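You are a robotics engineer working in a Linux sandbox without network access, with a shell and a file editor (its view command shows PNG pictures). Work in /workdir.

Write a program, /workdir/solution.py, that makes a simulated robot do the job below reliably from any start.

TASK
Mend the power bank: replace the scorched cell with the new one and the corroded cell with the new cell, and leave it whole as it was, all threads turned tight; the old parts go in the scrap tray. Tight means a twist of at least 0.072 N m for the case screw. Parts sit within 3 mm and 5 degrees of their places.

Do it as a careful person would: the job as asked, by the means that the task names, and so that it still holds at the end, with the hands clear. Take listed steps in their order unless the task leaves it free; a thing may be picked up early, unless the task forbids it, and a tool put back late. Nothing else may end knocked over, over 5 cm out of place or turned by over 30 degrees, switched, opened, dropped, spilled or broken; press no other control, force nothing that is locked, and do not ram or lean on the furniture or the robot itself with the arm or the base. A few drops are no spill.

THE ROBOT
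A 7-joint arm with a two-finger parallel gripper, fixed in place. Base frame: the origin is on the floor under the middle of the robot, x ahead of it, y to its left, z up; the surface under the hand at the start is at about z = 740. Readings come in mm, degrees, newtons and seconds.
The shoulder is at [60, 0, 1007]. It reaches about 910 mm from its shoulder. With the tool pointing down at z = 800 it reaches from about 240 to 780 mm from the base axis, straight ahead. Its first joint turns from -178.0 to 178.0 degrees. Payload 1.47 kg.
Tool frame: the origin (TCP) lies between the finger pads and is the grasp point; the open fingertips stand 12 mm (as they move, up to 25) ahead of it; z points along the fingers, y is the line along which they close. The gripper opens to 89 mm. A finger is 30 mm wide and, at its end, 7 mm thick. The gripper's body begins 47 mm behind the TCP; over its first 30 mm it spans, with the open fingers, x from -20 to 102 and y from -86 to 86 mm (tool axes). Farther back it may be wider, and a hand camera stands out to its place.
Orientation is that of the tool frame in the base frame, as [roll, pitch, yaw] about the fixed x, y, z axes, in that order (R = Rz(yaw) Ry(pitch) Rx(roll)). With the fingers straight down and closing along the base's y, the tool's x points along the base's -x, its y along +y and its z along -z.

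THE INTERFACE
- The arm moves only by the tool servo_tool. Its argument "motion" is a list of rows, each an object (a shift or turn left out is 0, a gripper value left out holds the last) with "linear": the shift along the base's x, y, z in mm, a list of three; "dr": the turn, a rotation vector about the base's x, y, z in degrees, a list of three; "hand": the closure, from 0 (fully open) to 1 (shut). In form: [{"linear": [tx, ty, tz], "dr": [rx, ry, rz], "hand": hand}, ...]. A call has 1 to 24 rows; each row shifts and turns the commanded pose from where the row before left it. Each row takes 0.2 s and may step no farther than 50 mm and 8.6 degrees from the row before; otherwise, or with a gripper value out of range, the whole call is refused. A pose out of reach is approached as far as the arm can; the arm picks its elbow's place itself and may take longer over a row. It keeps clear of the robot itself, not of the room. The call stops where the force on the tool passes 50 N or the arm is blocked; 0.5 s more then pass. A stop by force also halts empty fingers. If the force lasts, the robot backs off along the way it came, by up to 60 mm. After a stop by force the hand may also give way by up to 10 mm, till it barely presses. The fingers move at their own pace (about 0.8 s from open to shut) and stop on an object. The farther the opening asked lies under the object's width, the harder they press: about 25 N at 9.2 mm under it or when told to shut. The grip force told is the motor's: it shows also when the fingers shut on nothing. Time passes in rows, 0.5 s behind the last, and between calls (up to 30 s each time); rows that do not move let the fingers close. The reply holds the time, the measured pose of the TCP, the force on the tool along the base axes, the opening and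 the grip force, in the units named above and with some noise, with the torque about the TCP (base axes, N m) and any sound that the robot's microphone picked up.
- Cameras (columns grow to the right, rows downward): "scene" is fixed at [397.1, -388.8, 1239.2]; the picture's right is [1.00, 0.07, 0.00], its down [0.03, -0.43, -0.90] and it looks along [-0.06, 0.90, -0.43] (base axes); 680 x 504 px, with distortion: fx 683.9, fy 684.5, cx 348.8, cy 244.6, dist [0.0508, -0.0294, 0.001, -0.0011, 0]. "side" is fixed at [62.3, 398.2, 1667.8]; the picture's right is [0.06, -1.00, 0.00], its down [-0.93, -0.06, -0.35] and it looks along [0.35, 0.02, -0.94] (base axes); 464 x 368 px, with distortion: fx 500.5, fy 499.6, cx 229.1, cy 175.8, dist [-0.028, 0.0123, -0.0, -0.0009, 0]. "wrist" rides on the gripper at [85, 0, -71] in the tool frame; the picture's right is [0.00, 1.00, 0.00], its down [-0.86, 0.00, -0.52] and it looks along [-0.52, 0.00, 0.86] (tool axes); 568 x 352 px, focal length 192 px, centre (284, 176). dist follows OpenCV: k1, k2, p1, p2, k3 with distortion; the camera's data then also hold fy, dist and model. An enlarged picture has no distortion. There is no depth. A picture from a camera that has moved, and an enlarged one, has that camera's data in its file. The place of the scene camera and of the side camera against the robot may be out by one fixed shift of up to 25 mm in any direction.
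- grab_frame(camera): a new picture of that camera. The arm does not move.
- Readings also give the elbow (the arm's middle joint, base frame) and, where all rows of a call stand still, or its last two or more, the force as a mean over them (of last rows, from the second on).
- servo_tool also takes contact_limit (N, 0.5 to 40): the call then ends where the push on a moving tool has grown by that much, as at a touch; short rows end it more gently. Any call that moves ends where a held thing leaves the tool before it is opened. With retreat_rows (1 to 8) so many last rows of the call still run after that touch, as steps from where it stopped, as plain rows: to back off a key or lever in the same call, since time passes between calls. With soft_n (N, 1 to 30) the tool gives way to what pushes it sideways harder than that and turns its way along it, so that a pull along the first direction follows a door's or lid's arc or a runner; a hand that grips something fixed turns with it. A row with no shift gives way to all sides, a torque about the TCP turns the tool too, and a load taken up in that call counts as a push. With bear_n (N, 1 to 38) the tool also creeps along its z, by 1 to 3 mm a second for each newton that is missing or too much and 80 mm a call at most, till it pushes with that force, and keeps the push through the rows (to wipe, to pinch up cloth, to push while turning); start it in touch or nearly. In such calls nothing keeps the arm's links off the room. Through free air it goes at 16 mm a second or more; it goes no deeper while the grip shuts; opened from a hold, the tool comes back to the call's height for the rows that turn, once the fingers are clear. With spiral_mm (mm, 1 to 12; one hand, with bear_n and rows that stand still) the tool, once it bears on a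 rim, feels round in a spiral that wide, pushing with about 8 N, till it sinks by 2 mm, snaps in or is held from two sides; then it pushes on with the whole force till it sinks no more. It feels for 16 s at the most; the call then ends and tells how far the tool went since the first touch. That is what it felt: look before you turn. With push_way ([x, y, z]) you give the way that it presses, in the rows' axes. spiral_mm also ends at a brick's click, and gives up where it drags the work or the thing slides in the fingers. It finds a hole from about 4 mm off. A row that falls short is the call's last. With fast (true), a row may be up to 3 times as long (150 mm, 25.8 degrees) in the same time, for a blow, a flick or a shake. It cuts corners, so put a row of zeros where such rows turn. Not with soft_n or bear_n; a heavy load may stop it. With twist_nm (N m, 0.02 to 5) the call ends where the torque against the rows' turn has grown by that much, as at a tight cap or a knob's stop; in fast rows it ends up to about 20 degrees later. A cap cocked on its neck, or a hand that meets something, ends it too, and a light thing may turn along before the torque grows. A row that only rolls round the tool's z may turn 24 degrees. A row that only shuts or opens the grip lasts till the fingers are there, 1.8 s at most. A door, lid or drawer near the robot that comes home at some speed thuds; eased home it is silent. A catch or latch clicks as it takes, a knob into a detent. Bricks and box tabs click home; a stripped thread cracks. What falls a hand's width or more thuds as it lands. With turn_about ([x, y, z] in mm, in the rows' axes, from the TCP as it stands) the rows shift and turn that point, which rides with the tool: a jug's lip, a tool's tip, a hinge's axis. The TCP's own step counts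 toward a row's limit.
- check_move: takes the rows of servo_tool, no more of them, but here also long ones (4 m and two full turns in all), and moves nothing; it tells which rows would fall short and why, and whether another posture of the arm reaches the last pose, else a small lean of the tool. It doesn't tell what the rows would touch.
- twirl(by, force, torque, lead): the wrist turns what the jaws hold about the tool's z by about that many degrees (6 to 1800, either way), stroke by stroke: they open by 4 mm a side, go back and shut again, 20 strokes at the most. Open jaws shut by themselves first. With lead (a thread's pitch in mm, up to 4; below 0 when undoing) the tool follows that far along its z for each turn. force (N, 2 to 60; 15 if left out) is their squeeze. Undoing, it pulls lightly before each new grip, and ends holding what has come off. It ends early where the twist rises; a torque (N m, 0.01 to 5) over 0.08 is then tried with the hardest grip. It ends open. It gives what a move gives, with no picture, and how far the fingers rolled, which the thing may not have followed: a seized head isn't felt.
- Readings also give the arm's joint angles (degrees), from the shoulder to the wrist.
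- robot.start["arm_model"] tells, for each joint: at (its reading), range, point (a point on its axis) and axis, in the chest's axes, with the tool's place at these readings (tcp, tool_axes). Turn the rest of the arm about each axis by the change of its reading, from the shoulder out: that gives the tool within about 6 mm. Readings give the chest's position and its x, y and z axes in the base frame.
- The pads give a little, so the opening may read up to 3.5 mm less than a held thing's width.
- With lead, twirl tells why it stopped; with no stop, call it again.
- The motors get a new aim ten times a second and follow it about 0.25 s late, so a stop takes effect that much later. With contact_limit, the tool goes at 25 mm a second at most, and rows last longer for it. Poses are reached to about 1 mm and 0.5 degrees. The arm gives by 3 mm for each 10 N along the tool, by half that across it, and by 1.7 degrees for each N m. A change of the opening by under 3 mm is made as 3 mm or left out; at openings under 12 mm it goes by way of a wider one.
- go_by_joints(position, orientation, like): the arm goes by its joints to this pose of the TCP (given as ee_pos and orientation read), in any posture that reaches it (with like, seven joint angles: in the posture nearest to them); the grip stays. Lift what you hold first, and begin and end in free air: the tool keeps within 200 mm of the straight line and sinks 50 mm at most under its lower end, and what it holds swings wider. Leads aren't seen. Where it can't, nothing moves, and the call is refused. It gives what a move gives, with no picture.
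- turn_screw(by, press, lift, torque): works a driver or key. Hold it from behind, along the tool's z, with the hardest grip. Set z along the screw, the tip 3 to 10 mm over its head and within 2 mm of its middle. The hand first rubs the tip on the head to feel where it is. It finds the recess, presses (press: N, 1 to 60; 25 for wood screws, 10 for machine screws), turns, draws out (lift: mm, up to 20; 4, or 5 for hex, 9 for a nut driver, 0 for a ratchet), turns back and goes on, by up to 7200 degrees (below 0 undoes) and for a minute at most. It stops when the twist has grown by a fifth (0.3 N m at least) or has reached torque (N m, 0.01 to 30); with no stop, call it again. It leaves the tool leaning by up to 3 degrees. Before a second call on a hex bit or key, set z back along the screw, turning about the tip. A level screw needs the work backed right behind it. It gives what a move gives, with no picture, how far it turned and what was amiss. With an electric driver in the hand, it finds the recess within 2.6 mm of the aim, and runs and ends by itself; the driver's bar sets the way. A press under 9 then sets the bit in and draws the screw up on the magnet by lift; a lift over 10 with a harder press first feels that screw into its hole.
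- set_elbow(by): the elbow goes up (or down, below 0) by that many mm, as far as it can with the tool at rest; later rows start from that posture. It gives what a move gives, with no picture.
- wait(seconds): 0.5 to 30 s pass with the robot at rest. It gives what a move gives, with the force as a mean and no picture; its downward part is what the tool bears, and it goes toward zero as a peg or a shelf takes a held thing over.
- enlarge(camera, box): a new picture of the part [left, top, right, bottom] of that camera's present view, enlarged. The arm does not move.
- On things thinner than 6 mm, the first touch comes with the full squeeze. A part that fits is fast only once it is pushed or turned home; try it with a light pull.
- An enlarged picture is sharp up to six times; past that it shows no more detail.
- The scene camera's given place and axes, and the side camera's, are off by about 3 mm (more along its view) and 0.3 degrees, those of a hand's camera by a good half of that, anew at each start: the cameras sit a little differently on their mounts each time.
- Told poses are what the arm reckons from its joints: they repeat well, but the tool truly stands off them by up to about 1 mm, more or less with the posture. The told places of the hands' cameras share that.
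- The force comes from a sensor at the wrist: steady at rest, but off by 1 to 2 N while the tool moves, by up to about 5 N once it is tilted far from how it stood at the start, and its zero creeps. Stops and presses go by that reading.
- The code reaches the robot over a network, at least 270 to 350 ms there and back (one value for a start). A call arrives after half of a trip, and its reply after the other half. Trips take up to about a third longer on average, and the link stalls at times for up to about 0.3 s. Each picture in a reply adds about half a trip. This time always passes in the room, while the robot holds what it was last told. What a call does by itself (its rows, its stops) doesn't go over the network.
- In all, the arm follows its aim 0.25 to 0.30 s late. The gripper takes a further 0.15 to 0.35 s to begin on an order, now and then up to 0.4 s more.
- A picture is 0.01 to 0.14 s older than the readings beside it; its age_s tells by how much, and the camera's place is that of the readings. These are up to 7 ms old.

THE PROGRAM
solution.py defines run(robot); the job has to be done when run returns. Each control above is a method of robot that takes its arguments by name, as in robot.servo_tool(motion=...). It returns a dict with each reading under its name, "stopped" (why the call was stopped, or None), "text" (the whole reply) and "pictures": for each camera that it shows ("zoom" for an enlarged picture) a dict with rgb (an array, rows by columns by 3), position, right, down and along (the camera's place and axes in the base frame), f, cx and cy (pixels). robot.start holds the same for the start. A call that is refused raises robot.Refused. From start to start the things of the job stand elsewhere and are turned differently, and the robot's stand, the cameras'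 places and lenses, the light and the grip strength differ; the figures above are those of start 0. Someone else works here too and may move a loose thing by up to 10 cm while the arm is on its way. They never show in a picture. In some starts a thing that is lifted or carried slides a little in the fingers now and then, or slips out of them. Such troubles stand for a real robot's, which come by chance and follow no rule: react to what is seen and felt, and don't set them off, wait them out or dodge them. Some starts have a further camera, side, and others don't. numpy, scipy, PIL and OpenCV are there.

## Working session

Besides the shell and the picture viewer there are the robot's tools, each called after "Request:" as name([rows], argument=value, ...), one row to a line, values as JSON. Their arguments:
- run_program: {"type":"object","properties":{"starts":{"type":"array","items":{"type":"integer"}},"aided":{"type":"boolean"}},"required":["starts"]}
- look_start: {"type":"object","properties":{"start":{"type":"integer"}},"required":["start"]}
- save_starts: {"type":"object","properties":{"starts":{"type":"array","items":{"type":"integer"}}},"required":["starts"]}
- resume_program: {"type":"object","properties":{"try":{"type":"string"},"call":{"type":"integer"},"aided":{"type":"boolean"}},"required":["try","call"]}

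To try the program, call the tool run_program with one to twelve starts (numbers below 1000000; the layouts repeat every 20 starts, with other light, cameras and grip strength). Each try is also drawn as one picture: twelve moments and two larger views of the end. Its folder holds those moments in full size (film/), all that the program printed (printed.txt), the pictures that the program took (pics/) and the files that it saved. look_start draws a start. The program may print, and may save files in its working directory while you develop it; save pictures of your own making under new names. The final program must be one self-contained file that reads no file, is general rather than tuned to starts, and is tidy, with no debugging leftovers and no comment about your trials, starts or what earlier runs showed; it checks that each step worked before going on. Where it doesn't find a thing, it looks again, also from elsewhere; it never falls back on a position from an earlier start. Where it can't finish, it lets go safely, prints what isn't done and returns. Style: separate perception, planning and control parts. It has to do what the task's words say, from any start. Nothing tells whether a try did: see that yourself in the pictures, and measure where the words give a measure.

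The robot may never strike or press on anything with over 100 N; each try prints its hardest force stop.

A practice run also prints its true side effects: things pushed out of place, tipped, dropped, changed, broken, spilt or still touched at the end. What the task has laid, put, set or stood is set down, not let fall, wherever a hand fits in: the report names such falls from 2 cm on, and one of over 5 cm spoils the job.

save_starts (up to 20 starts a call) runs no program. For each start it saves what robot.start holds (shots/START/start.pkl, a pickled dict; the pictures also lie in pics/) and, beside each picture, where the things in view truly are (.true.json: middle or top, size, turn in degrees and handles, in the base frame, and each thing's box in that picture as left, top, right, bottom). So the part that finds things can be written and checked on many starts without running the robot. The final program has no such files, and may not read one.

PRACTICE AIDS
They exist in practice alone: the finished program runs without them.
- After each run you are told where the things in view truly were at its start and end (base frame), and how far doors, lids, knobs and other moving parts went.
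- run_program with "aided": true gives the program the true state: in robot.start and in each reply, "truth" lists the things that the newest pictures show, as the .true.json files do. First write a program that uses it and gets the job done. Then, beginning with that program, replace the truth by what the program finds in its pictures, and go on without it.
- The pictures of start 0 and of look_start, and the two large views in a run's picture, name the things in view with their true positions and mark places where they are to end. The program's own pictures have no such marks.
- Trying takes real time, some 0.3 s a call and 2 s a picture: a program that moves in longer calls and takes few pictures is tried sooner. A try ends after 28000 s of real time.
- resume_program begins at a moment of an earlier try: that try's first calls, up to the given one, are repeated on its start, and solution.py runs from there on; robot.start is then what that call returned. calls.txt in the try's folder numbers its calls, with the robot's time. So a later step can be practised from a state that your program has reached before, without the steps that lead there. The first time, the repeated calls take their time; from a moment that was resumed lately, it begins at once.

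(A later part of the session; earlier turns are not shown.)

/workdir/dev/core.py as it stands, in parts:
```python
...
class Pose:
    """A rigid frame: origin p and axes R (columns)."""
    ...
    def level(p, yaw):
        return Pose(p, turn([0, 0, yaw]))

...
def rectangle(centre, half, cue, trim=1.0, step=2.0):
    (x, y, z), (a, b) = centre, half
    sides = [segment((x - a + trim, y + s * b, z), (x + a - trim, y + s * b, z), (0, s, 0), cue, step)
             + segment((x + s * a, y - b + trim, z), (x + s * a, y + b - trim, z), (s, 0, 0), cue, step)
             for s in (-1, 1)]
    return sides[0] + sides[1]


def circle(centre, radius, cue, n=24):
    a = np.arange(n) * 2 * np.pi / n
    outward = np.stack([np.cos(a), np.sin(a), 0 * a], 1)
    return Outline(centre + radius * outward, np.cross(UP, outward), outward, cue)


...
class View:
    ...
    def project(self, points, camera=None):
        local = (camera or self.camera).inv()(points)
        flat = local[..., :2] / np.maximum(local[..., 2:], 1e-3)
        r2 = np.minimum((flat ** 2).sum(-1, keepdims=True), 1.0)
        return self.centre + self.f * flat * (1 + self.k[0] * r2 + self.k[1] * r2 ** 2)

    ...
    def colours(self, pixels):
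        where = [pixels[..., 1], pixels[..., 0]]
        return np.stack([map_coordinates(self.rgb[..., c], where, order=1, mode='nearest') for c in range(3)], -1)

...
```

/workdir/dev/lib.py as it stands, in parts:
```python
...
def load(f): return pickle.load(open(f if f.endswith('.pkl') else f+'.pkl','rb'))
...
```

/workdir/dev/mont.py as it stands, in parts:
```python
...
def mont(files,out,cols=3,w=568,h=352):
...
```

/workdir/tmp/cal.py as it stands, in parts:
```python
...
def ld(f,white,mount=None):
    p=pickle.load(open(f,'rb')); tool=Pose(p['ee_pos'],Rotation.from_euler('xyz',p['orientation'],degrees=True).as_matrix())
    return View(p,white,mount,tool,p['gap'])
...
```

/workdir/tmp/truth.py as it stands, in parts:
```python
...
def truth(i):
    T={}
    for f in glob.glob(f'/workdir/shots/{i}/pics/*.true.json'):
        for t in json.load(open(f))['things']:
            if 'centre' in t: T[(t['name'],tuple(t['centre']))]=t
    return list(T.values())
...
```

```bash
cd /workdir && cat solution.py && cat tmp/cal.py && cat tmp/truth.py && cat dev/util.py dev/mont.py
```

```text
import sys; sys.path.insert(0,'/workdir/dev')
from lib import *
def run(robot):
    c,yaw=bank_truth(robot); d=Dev(robot,c,yaw); pickle.dump((c,yaw),open('bank.pkl','wb'))
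    p=d.L(d.pos); d.go(p[0],p[1],1060,fix=0)
    d.go(0,-60,1060,90,fix=0); d.snap('over')
    d.go(0,0,905,90,fix=0); d.snap('c90',(0,0,805),2.4)
    d.roll(90); d.snap('c180',(-12,0,815),1.6)
    d.roll(-180); d.snap('c0',(12,0,815),1.6)
    d.roll(90); d.go(250,-40,905,90,fix=0); d.snap('h90',(250,0,790),2.2)
    log(d.r.check_move(motion=[{'linear':(d.W(295,28,795)-d.pos).tolist()}])['text'])
    d.go(59.5,0,905,90,fix=0,hand=0.8)
    d.go(59.5,0,866,90,fix=0); d.snap('s',(59.5,0,840),6); d.rel([0,0,-8],16,contact_limit=2); d.rel([0,0,0.6]); d.hand(1)
    for tw in (0.07,0.08,0.09,0.1,0.11):
        r=d.call('servo_tool','tw%g'%tw,motion=[{'dr':[0,0,-3]}]*10,twist_nm=tw); 
        if not r['stopped']: break
    d.truth('case screw')
    d.roll(120); d.truth('case screw')
    d.gap(15); d.rel([0,0,30])
import sys; sys.path.insert(0,'/workdir/dev')
from util import *; from core import *; from mont import mont
def ld(f,white,mount=None):
    p=pickle.load(open(f,'rb')); tool=Pose(p['ee_pos'],Rotation.from_euler('xyz',p['orientation'],degrees=True).as_matrix())
    return View(p,white,mount,tool,p['gap'])
if __name__=='__main__':
  ims=[]
  for s in (1,2,3,4,5,8,10,11,17):
    r=f'/workdir/runs/014_start{s}/'; c,yaw=pickle.load(open(r+'bank.pkl','rb'))
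    o=ld(r+'over.pkl',None); white=np.median(o.raw[110:145,200:360],axis=(0,1))
    V=[ld(r+n+'.pkl',white) for n in ('c0','c90','c180')]; B=Pose.level([*c,740],yaw)
    def place(x):
        F=B.nudged([x[6],x[7],0,x[17],x[18],x[8]]); C=F.nudged([x[9],x[10],0,0,0,x[11]])
        fx=rectangle((0,0,24+x[12]),(88+x[13],34+x[14]),'blue',2,3)
        co=rectangle((29+x[15],0,96),(6.5+x[16],2.75+x[19]),'dark',.8,1)+rectangle((-29-x[15],0,96),(6.5+x[16],2.75+x[19]),'dark',.8,1)+rectangle((0,0,96),(70,16),'any',5,3)
        out=[]
        for v in V:
            cam=v.told.nudged(x[:6]); e=F.inv()(v.told.p)
            out+=[(v,cam,F,fx[(fx.outward*(e-fx.points)).sum(1)<0],[box(C,(-71,-17,20),(71,17,97))]),(v,cam,C,co,[box(C,(-65,-5,96),(-54,5,101)),box(C,(54,-5,96),(65,5,101))])]
        return out
    x,sh=fit(place,[3,3,3,.3,.3,.3,3,3,1,1,1,.5,2,2,2,1,1,.1,.1,1],(5,3,1.5,.8,.6))
    print(s,round(sh,2),'mount',x[:6],'fix',x[6:9],'cov',x[9:12],'dims',x[[12,13,14,15,16,19]],x[17:19])
    if s in(2,1):
        pl=place(x)
        for i in range(3): ims.append(draw(V[i],[p[2:] for p in pl[2*i:2*i+2]]))
  mont(ims,'/workdir/tmp/a.png')
import json,glob,numpy as np
def truth(i):
    T={}
    for f in glob.glob(f'/workdir/shots/{i}/pics/*.true.json'):
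        for t in json.load(open(f))['things']:
            if 'centre' in t: T[(t['name'],tuple(t['centre']))]=t
    return list(T.values())
if __name__=='__main__':
  for i in range(20):
    T=truth(i)
    c=[t for t in T if t['name']=='top cover'][0]
    a=np.radians(c['yaw']);R=np.array([[np.cos(a),np.sin(a)],[-np.sin(a),np.cos(a)]])
    print(i,'cover',c['centre'],c['size'],c['yaw'],c['foot_top_z'])
    for t in sorted(T,key=lambda t:t['name']):
        if t['name'] in('top cover',):continue
        print('    ',t['name'],np.round(R@(np.array(t['centre'][:2])-c['centre'][:2])),t['size'] if i<3 or t['name'] in('lower case',) else '',t['yaw']-c['yaw'],t['foot_top_z'],end=';')
    print()
import sys,pickle,glob,os; sys.path.insert(0,'/workdir/dev')
import numpy as np,cv2
from scipy.spatial.transform import Rotation
np.set_printoptions(suppress=True,precision=2,linewidth=170)
def draw(view,items,up=1):
    im=cv2.resize(np.clip(view.rgb*140,0,255).astype(np.uint8)[:,:,::-1].copy(),None,fx=up,fy=up,interpolation=cv2.INTER_CUBIC)
    for pose,outline,boxes in items:
        P=pose(outline.points); k=view.shows(P,boxes)
        for p in view.project(P[k]): cv2.circle(im,tuple(np.round(((p+.5)*up-.5)*16).astype(int)),10,(0,0,255),-1,cv2.LINE_AA,4)
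    return im
import sys,cv2,numpy as np,os
def mont(files,out,cols=3,w=568,h=352):
    a=[]
    for f in files:
        im=cv2.imread(f) if isinstance(f,str) else f
        s=min(w/im.shape[1],h/im.shape[0]); im=cv2.resize(im,None,fx=s,fy=s,interpolation=cv2.INTER_AREA if s<1 else cv2.INTER_CUBIC)
        c=np.zeros((h,w,3),np.uint8); c[:im.shape[0],:im.shape[1]]=im[:h,:w]
        if isinstance(f,str): cv2.putText(c,os.path.basename(f)[:-4],(4,14),0,0.5,(0,255,255),1)
        a.append(c)
    while len(a)%cols:a.append(a[0]*0)
    cv2.imwrite(out,np.vstack([np.hstack(a[i:i+cols]) for i in range(0,len(a),cols)]))
if __name__=='__main__': mont(sys.argv[2:],'/workdir/tmp/a.png',int(sys.argv[1]))
```

View /workdir/start0/pics/000_scene.png

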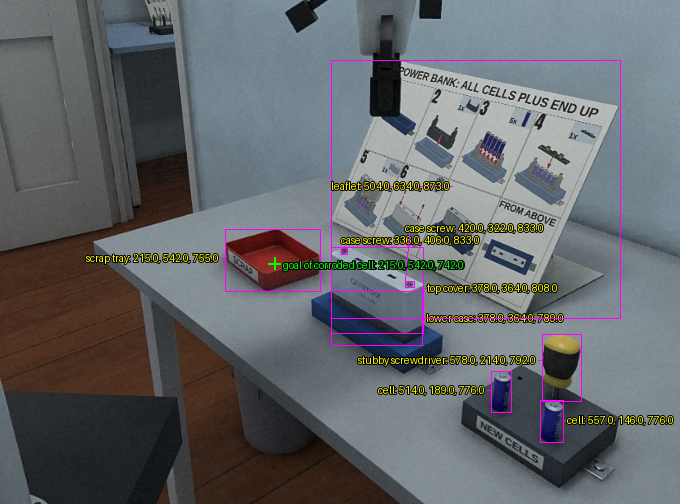

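```bash
cd /workdir && python3 dev/mont.py 3 runs/014_start2/{over,c0,c90,c180,h90,s}.png runs/014_start1/{over,h90,s}.png; python3 - <<'E'
import json,glob
for f in glob.glob('/workdir/shots/0/pics/*scene*.true.json'):
    d=json.load(open(f))
    for t in d['things']: print(t)
    print({k:v for k,v in d.items() if k!='things'})
E
```

```text
{'name': 'lower case', 'centre': [378.0, 364.0, 789.0], 'size': [140.0, 32.0, 87.0], 'yaw': -45.0, 'tilt': 0, 'foot_top_z': [746.0, 833.0], 'box': [331, 291, 422, 345]}
{'name': 'circuit board', 'centre': [378.0, 364.0, 824.0], 'size': [132.0, 24.0, 16.0], 'yaw': -45.0, 'tilt': 0, 'foot_top_z': [816.0, 832.0]}
{'name': 'top cover', 'centre': [378.0, 364.0, 808.0], 'size': [140.0, 32.0, 56.0], 'yaw': -45.0, 'tilt': 0, 'foot_top_z': [780.0, 836.0], 'box': [331, 247, 423, 333]}
{'name': 'cell', 'centre': [514.0, 189.0, 776.0], 'size': [16.0, 16.0, 65.0], 'yaw': -45.0, 'tilt': 0, 'foot_top_z': [744.0, 809.0], 'box': [491, 371, 511, 412]}
{'name': 'cell', 'centre': [557.0, 146.0, 776.0], 'size': [16.0, 16.0, 65.0], 'yaw': -45.0, 'tilt': 0, 'foot_top_z': [744.0, 809.0], 'box': [540, 400, 563, 442]}
{'name': 'case screw', 'centre': [336.0, 406.0, 833.0], 'size': [9.0, 9.0, 14.0], 'yaw': -45.0, 'tilt': 0, 'foot_top_z': [826.0, 840.0], 'box': [341, 248, 347, 254]}
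{'name': 'case screw', 'centre': [420.0, 322.0, 833.0], 'size': [9.0, 9.0, 14.0], 'yaw': -45.0, 'tilt': 0, 'foot_top_z': [826.0, 840.0], 'box': [405, 281, 414, 287]}
{'name': 'scrap tray', 'top': [215.0, 542.0, 742.0], 'size': [122.0, 92.0], 'yaw': -50.0}
{'name': 'stubby screwdriver', 'centre': [578.0, 214.0, 792.0], 'size': [95.0, 36.0, 33.0], 'yaw': -3.0, 'tilt': 88, 'foot_top_z': [743.0, 841.0], 'handles': [[576.0, 213.0, 818.0]], 'box': [542, 334, 581, 401]}
{'name': 'leaflet', 'centre': [504.0, 634.0, 873.0], 'size': [420.0, 193.0, 265.0], 'yaw': -46.0, 'tilt': 0, 'foot_top_z': [740.0, 1005.0], 'box': [331, 60, 620, 318]}
{'name': 'scrap tray', 'centre': [215.0, 542.0, 755.0], 'size': [130.0, 100.0, 30.0], 'yaw': -50.0, 'tilt': 0, 'foot_top_z': [740.0, 770.0], 'box': [225, 229, 320, 291]}
{'time_s': 0.0}
```

View /workdir/tmp/a.png

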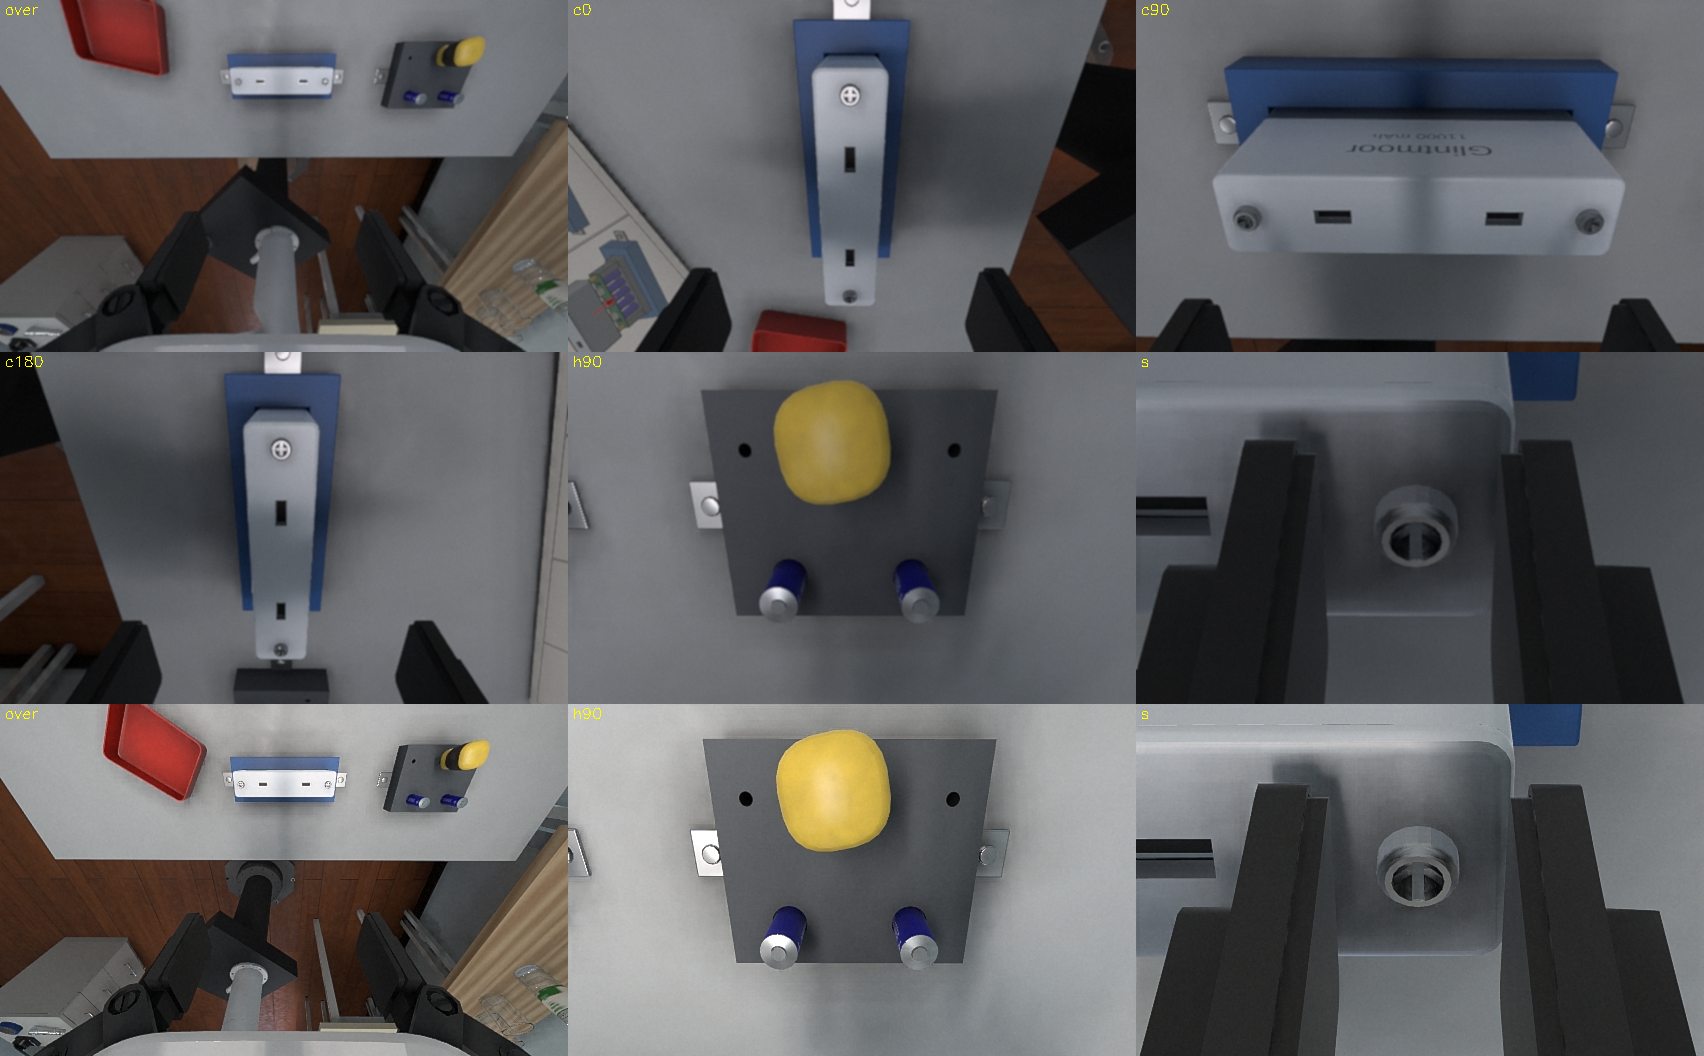

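```bash
cd /workdir && ls runs/008_start0 runs/009_start0 runs/012_start0 runs/003_start0| grep png | tr '\n' ' '; python3 dev/mont.py 3 runs/008_start0/{a2,b1,b2,b3,b4}.png runs/009_start0/{a0,a1,a2,a3,a4,c0,c1}.png
```

```text
a0.png a1.png a2.png a3.png a4.png film.png g0.png g16.png g32.png g50.png a1.png a2.png b0.png b1.png b2.png b3.png b4.png film.png a0.png a1.png a2.png a3.png a4.png c0.png c1.png c2.png c3.png c4.png film.png a0.png a1.png a2.png a3.png film.png 
```

View /workdir/tmp/a.png

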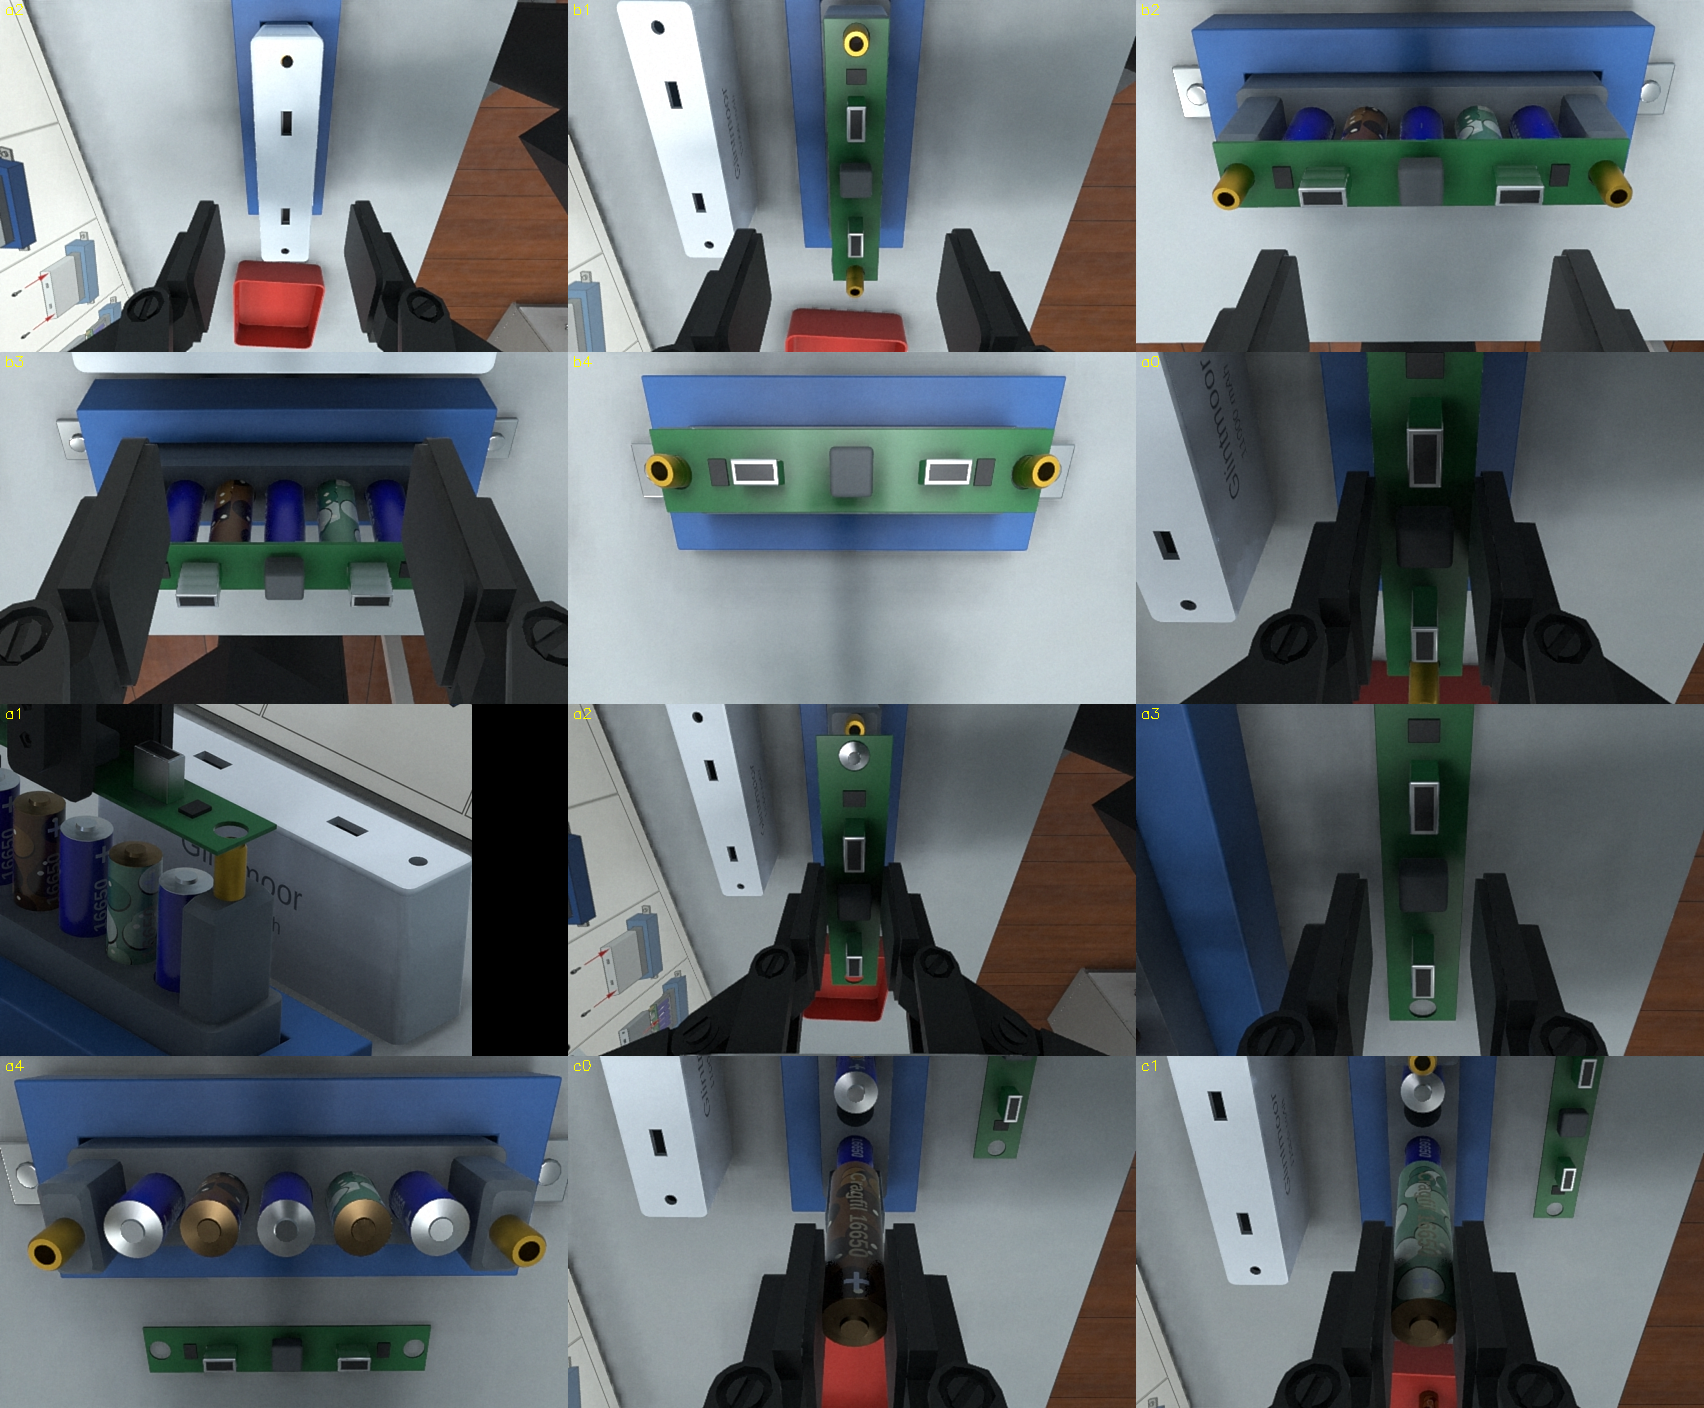

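```bash
cd /workdir && cat > tmp/lay.py <<'E'
import sys,pickle; sys.path.insert(0,'/workdir/tmp'); sys.path.insert(0,'/workdir/dev')
from truth import truth
import numpy as np,cv2
from mont import mont
ims=[]
for i in range(20):
    T=truth(i); c=[t for t in T if t['name']=='top cover'][0]
    a=np.radians(c['yaw']);R=np.array([[np.cos(a),np.sin(a)],[-np.sin(a),np.cos(a)]])
    L=lambda p:R@(np.array(p[:2])-c['centre'][:2])
    im=np.full((300,340,3),255,np.uint8); px=lambda q:(int(170+q[0]/3),int(150-q[1]/3))
    for t in T:
        if t['name'] in('leaflet','scrap tray','top cover'):
            q=L(t['centre']); b=cv2.boxPoints(((q[0],q[1]),tuple(t['size'][:2]),t['yaw']-c['yaw']))
            cv2.polylines(im,[np.array([px(p) for p in b])],True,{'l':(0,0,0),'s':(0,0,255),'t':(255,0,0)}[t['name'][0]])
    cv2.rectangle(im,px((190,-50)),px((310,50)),(90,90,90)); cv2.line(im,px((-500,-160)),px((500,-160)),(0,160,0))
    s=pickle.load(open(f'/workdir/shots/{i}/start.pkl','rb'))
    cv2.circle(im,px(L(s['ee_pos'])),3,(255,0,255),-1); cv2.circle(im,px(L([60,0])),6,(0,0,0),-1); cv2.circle(im,px(L(s['pictures']['scene']['position'])),4,(0,160,255),-1)
    cv2.putText(im,f"{i} z{s['ee_pos'][2]:.0f} {list(s['pictures'])[1:]}",(3,12),0,.4,(0,0,0)); ims.append(im)
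    print(i,np.round(L(s['ee_pos'])),np.round(L([60,0])),np.round(L(s['pictures']['scene']['position'])),np.round(s['pictures']['scene']['position'][2]),s['orientation'],s['joint angles'])
mont(ims,'/workdir/tmp/a.png',5,340,300)
E
python3 tmp/lay.py
```

```text
0 [3. 9.] [  33. -482.] [ 546. -519.] 1239.0 [180.0, 0.0, 180.0] [47.8, 2.5, 0.7, 100.1, 0.0, 77.4, -131.5]
1 [-376. -138.] [-117. -583.] [ 521. -561.] 1057.0 [-180.0, 0.0, -180.0] [74.8, 7.0, 0.4, 99.1, 0.0, 73.9, -104.8]
2 [ 210. -117.] [ -18. -432.] [-435. -478.] 1477.0 [-180.0, -0.1, 179.9] [86.2, -42.5, -59.1, 124.5, -35.7, 82.5, -139.2]
3 [ -67. -149.] [-168. -483.] [-598. -448.] 1326.0 [-180.0, 0.0, -180.0] [64.5, -29.6, -28.1, 126.0, -13.7, 81.0, -138.2]
4 [-260.  -94.] [-118. -532.] [ 461. -675.] 1085.0 [180.0, 0.0, 180.0] [62.1, -2.8, 0.8, 114.5, 0.0, 68.2, -117.1]
5 [147. -77.] [-117. -433.] [-944. -937.] 1842.0 [-179.9, 0.0, -179.9] [94.6, -30.7, -69.6, 110.5, -29.0, 82.3, -147.8]
6 [ 203. -305.] [-117. -482.] [-597. -520.] 1160.0 [180.0, 0.0, 179.9] [-96.4, -48.3, 51.4, 116.6, 36.0, 96.9, 128.4]
7 [-170.  -13.] [-117. -433.] [ 621. -524.] 1064.0 [180.0, -0.1, 179.9] [50.9, -10.9, 1.2, 114.0, 0.3, 77.0, -127.9]
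8 [   6. -194.] [-168. -483.] [ 620. -162.] 1410.0 [-180.0, 0.0, 180.0] [64.5, -37.1, -36.7, 126.5, -21.2, 85.1, -144.3]
9 [283. -84.] [ -18. -432.] [ 407. -658.] 1064.0 [-179.9, 0.0, 180.0] [95.5, -29.3, -75.0, 107.4, -28.7, 82.0, -153.0]
10 [-248. -150.] [  32. -532.] [ 513. -405.] 1496.0 [180.0, 0.0, -180.0] [79.6, -0.6, 1.6, 96.5, 0.0, 84.2, -98.8]
11 [-229.  -25.] [ -18. -432.] [-569. -562.] 1061.0 [-180.0, 0.0, 180.0] [70.7, -3.6, 1.7, 98.9, 0.1, 84.6, -107.6]
12 [ 248. -130.] [-110. -365.] [-399. -397.] 1610.0 [-180.0, 0.0, 180.0] [-56.3, -10.0, -0.5, 114.3, -0.1, 75.6, 123.3]
13 [ 172. -112.] [ -68. -433.] [-579. -528.] 1366.0 [180.0, 0.0, 179.9] [86.7, -39.2, -59.2, 118.7, -33.1, 85.0, -142.4]
14 [-165.   35.] [-160. -365.] [ 579. -613.] 1045.0 [-179.9, 0.0, -180.0] [82.3, -43.7, -62.1, 122.3, -37.9, 83.6, -146.4]
15 [282. -91.] [ -10. -365.] [-587. -393.] 1356.0 [180.0, 0.0, -180.0] [-47.0, -14.4, 0.2, 126.3, 0.0, 68.1, 133.2]
16 [ -6. -94.] [-117. -482.] [-448. -182.] 1512.0 [-180.0, 0.0, 180.0] [66.7, -16.9, -31.5, 109.0, -8.8, 85.5, -143.0]
17 [-201. -139.] [  33. -482.] [ 481. -301.] 1522.0 [-179.9, 0.0, -180.0] [79.2, -12.2, 0.0, 110.6, 0.0, 81.7, -100.9]
18 [ 134. -185.] [ -18. -483.] [-582. -607.] 1053.0 [-180.0, 0.0, 180.0] [68.9, -37.7, -36.3, 125.6, -21.2, 86.5, -139.8]
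19 [-148.  -54.] [ -68. -433.] [ 332. -672.] 1136.0 [-180.0, -0.1, 179.9] [56.1, -17.4, 0.7, 113.1, 0.2, 84.4, -123.2]
```

View /workdir/tmp/a.png

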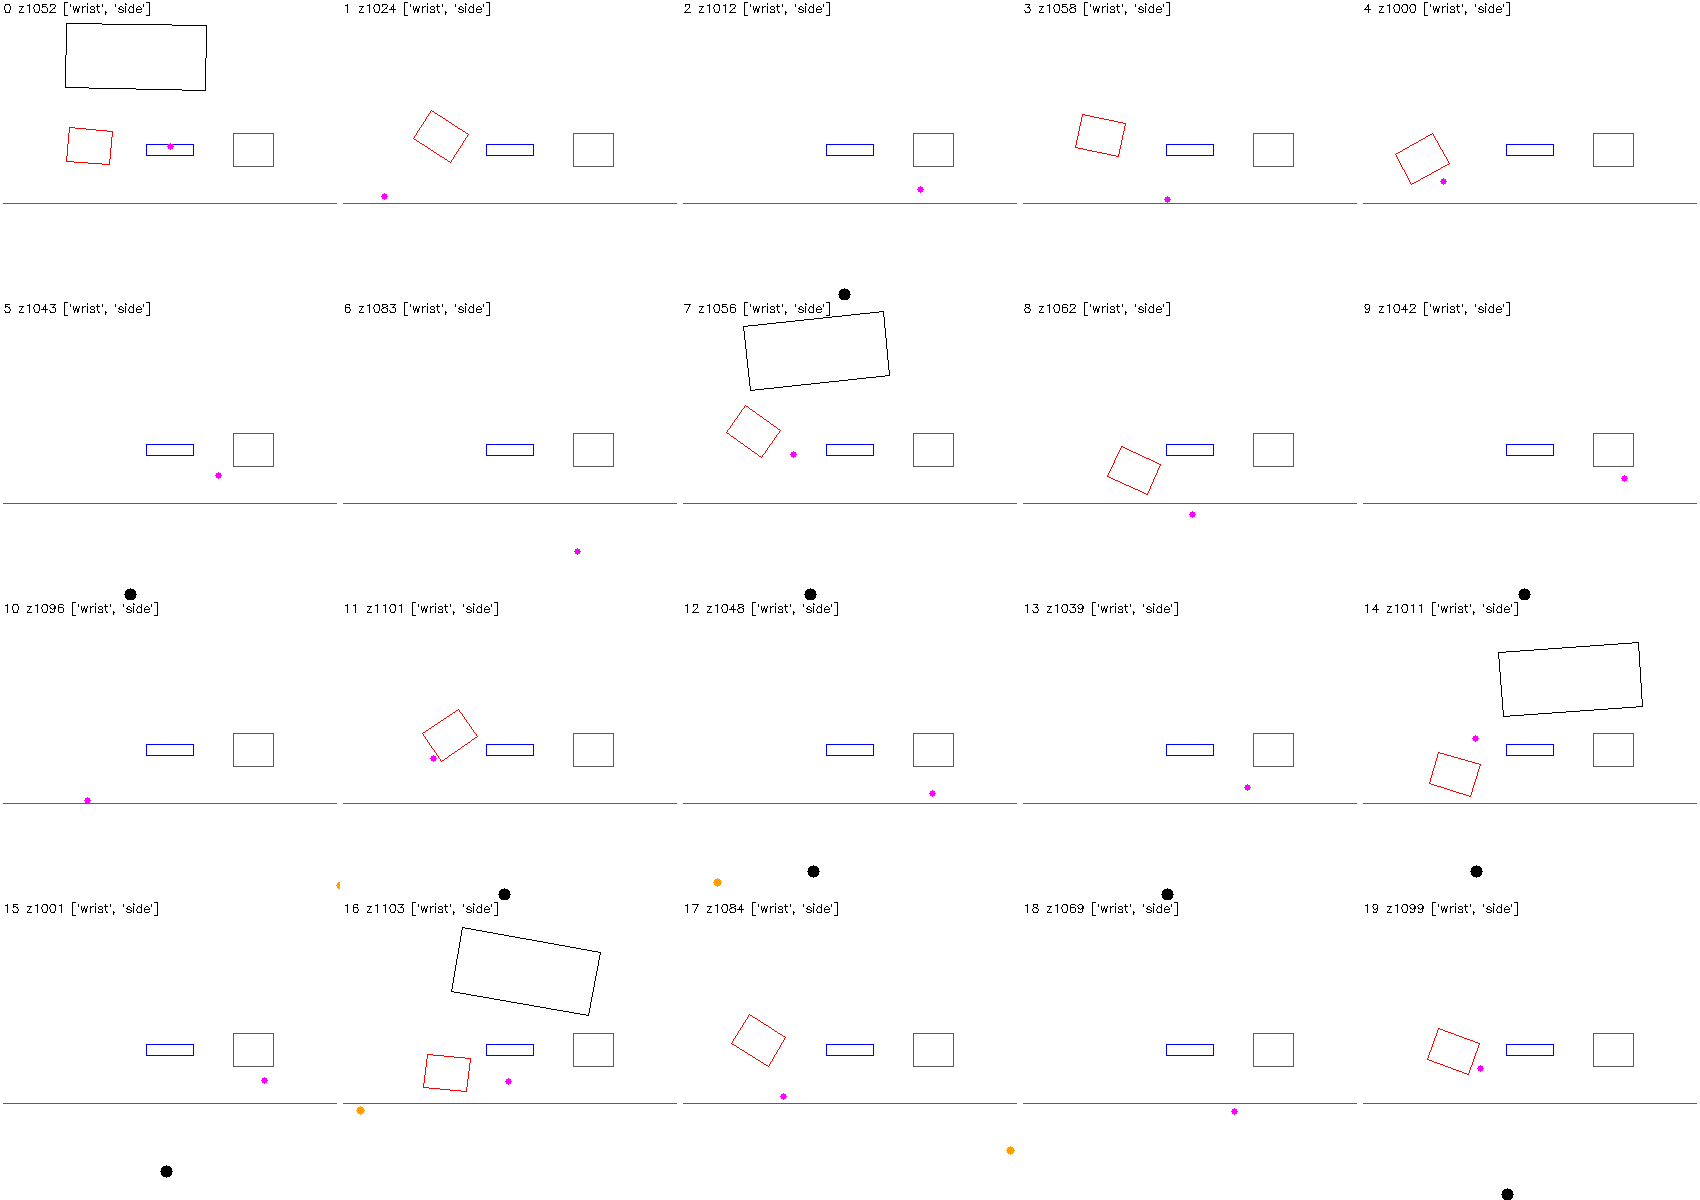

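```bash
cd /workdir && cat > tmp/col.py <<'E'
import sys; sys.path.insert(0,'/workdir/tmp')
from cal import *
for s in (1,2,3,4,5,8,10,11,17):
    r=f'/workdir/runs/014_start{s}/'; c,yaw=pickle.load(open(r+'bank.pkl','rb'))
    o=ld(r+'over.pkl',None); white=np.median(o.raw[110:145,200:360],axis=(0,1)); B=Pose.level([*c,740],yaw)
    o=ld(r+'over.pkl',white); h=ld(r+'h90.pkl',white); c9=ld(r+'c90.pkl',white)
    f=lambda v,p: v.colours(v.project(B(np.array([p],float))))[0]
    red=o.rgb[:100,:250].reshape(-1,3); red=red[(red[:,0]-red[:,1])/(red[:,0]+red[:,1]+.05)>.2]
    print(s,'white',white,'fix',f(c9,(40,27,26)),'cov',f(c9,(45,5,96)),'hold',f(h,(250,-20,30)),'yel',f(h,(247,44,95)),'cell',f(h,(220,-21,45)),'red',np.median(red,0),'floor',o.rgb[175:185,150:200].mean((0,1)))
E
python3 tmp/col.py; python3 - <<'E'
import sys; sys.path.insert(0,'/workdir/dev')
from mont import mont
mont([f'/workdir/shots/{i}/pics/000_scene.png' for i in range(20)],'/workdir/tmp/a.png',5,380,282)
E
```

```text
1 white [160. 161. 161.] fix [0.36 0.5  0.73] cov [1.16 1.19 1.22] hold [0.48 0.49 0.51] yel [1.49 1.26 0.6 ] cell [0.21 0.21 0.61] red [0.97 0.34 0.3 ] floor [0.47 0.29 0.21]
2 white [120. 123. 128.] fix [0.3  0.42 0.62] cov [1.06 1.08 1.11] hold [0.4  0.41 0.43] yel [1.31 1.1  0.48] cell [0.12 0.11 0.46] red [0.98 0.34 0.3 ] floor [0.56 0.35 0.26]
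3 white [129. 136. 141.] fix [0.29 0.42 0.64] cov [1.06 1.08 1.09] hold [0.42 0.44 0.45] yel [1.3  1.1  0.46] cell [0.15 0.16 0.42] red [0.94 0.33 0.28] floor [0.51 0.32 0.23]
4 white [105. 114. 125.] fix [0.33 0.45 0.68] cov [1.23 1.24 1.27] hold [0.34 0.37 0.39] yel [1.18 0.97 0.4 ] cell [0.14 0.14 0.42] red [0.95 0.43 0.39] floor [0.58 0.36 0.26]
5 white [107. 120. 124.] fix [0.36 0.51 0.77] cov [1.27 1.3  1.33] hold [0.44 0.47 0.48] yel [1.45 1.21 0.51] cell [0.18 0.19 0.6 ] red [0.91 0.29 0.25] floor [0.49 0.31 0.22]
8 white [126. 130. 129.] fix [0.31 0.45 0.66] cov [1.15 1.2  1.23] hold [0.39 0.42 0.44] yel [1.31 1.14 0.49] cell [0.11 0.12 0.51] red [0.94 0.43 0.41] floor [0.54 0.36 0.26]
10 white [116. 130. 141.] fix [0.33 0.46 0.68] cov [1.11 1.15 1.19] hold [0.37 0.39 0.41] yel [1.31 1.09 0.5 ] cell [0.11 0.11 0.49] red [0.63 0.35 0.25] floor [0.53 0.34 0.25]
11 white [111. 117. 123.] fix [0.33 0.45 0.7 ] cov [1.26 1.28 1.3 ] hold [0.36 0.37 0.39] yel [1.21 1.01 0.42] cell [0.13 0.15 0.45] red [1.02 0.39 0.36] floor [0.59 0.35 0.24]
17 white [116. 125. 129.] fix [0.31 0.43 0.63] cov [1.05 1.07 1.09] hold [0.44 0.44 0.45] yel [1.41 1.2  0.56] cell [0.13 0.12 0.53] red [0.9  0.31 0.27] floor [0.53 0.33 0.23]
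```

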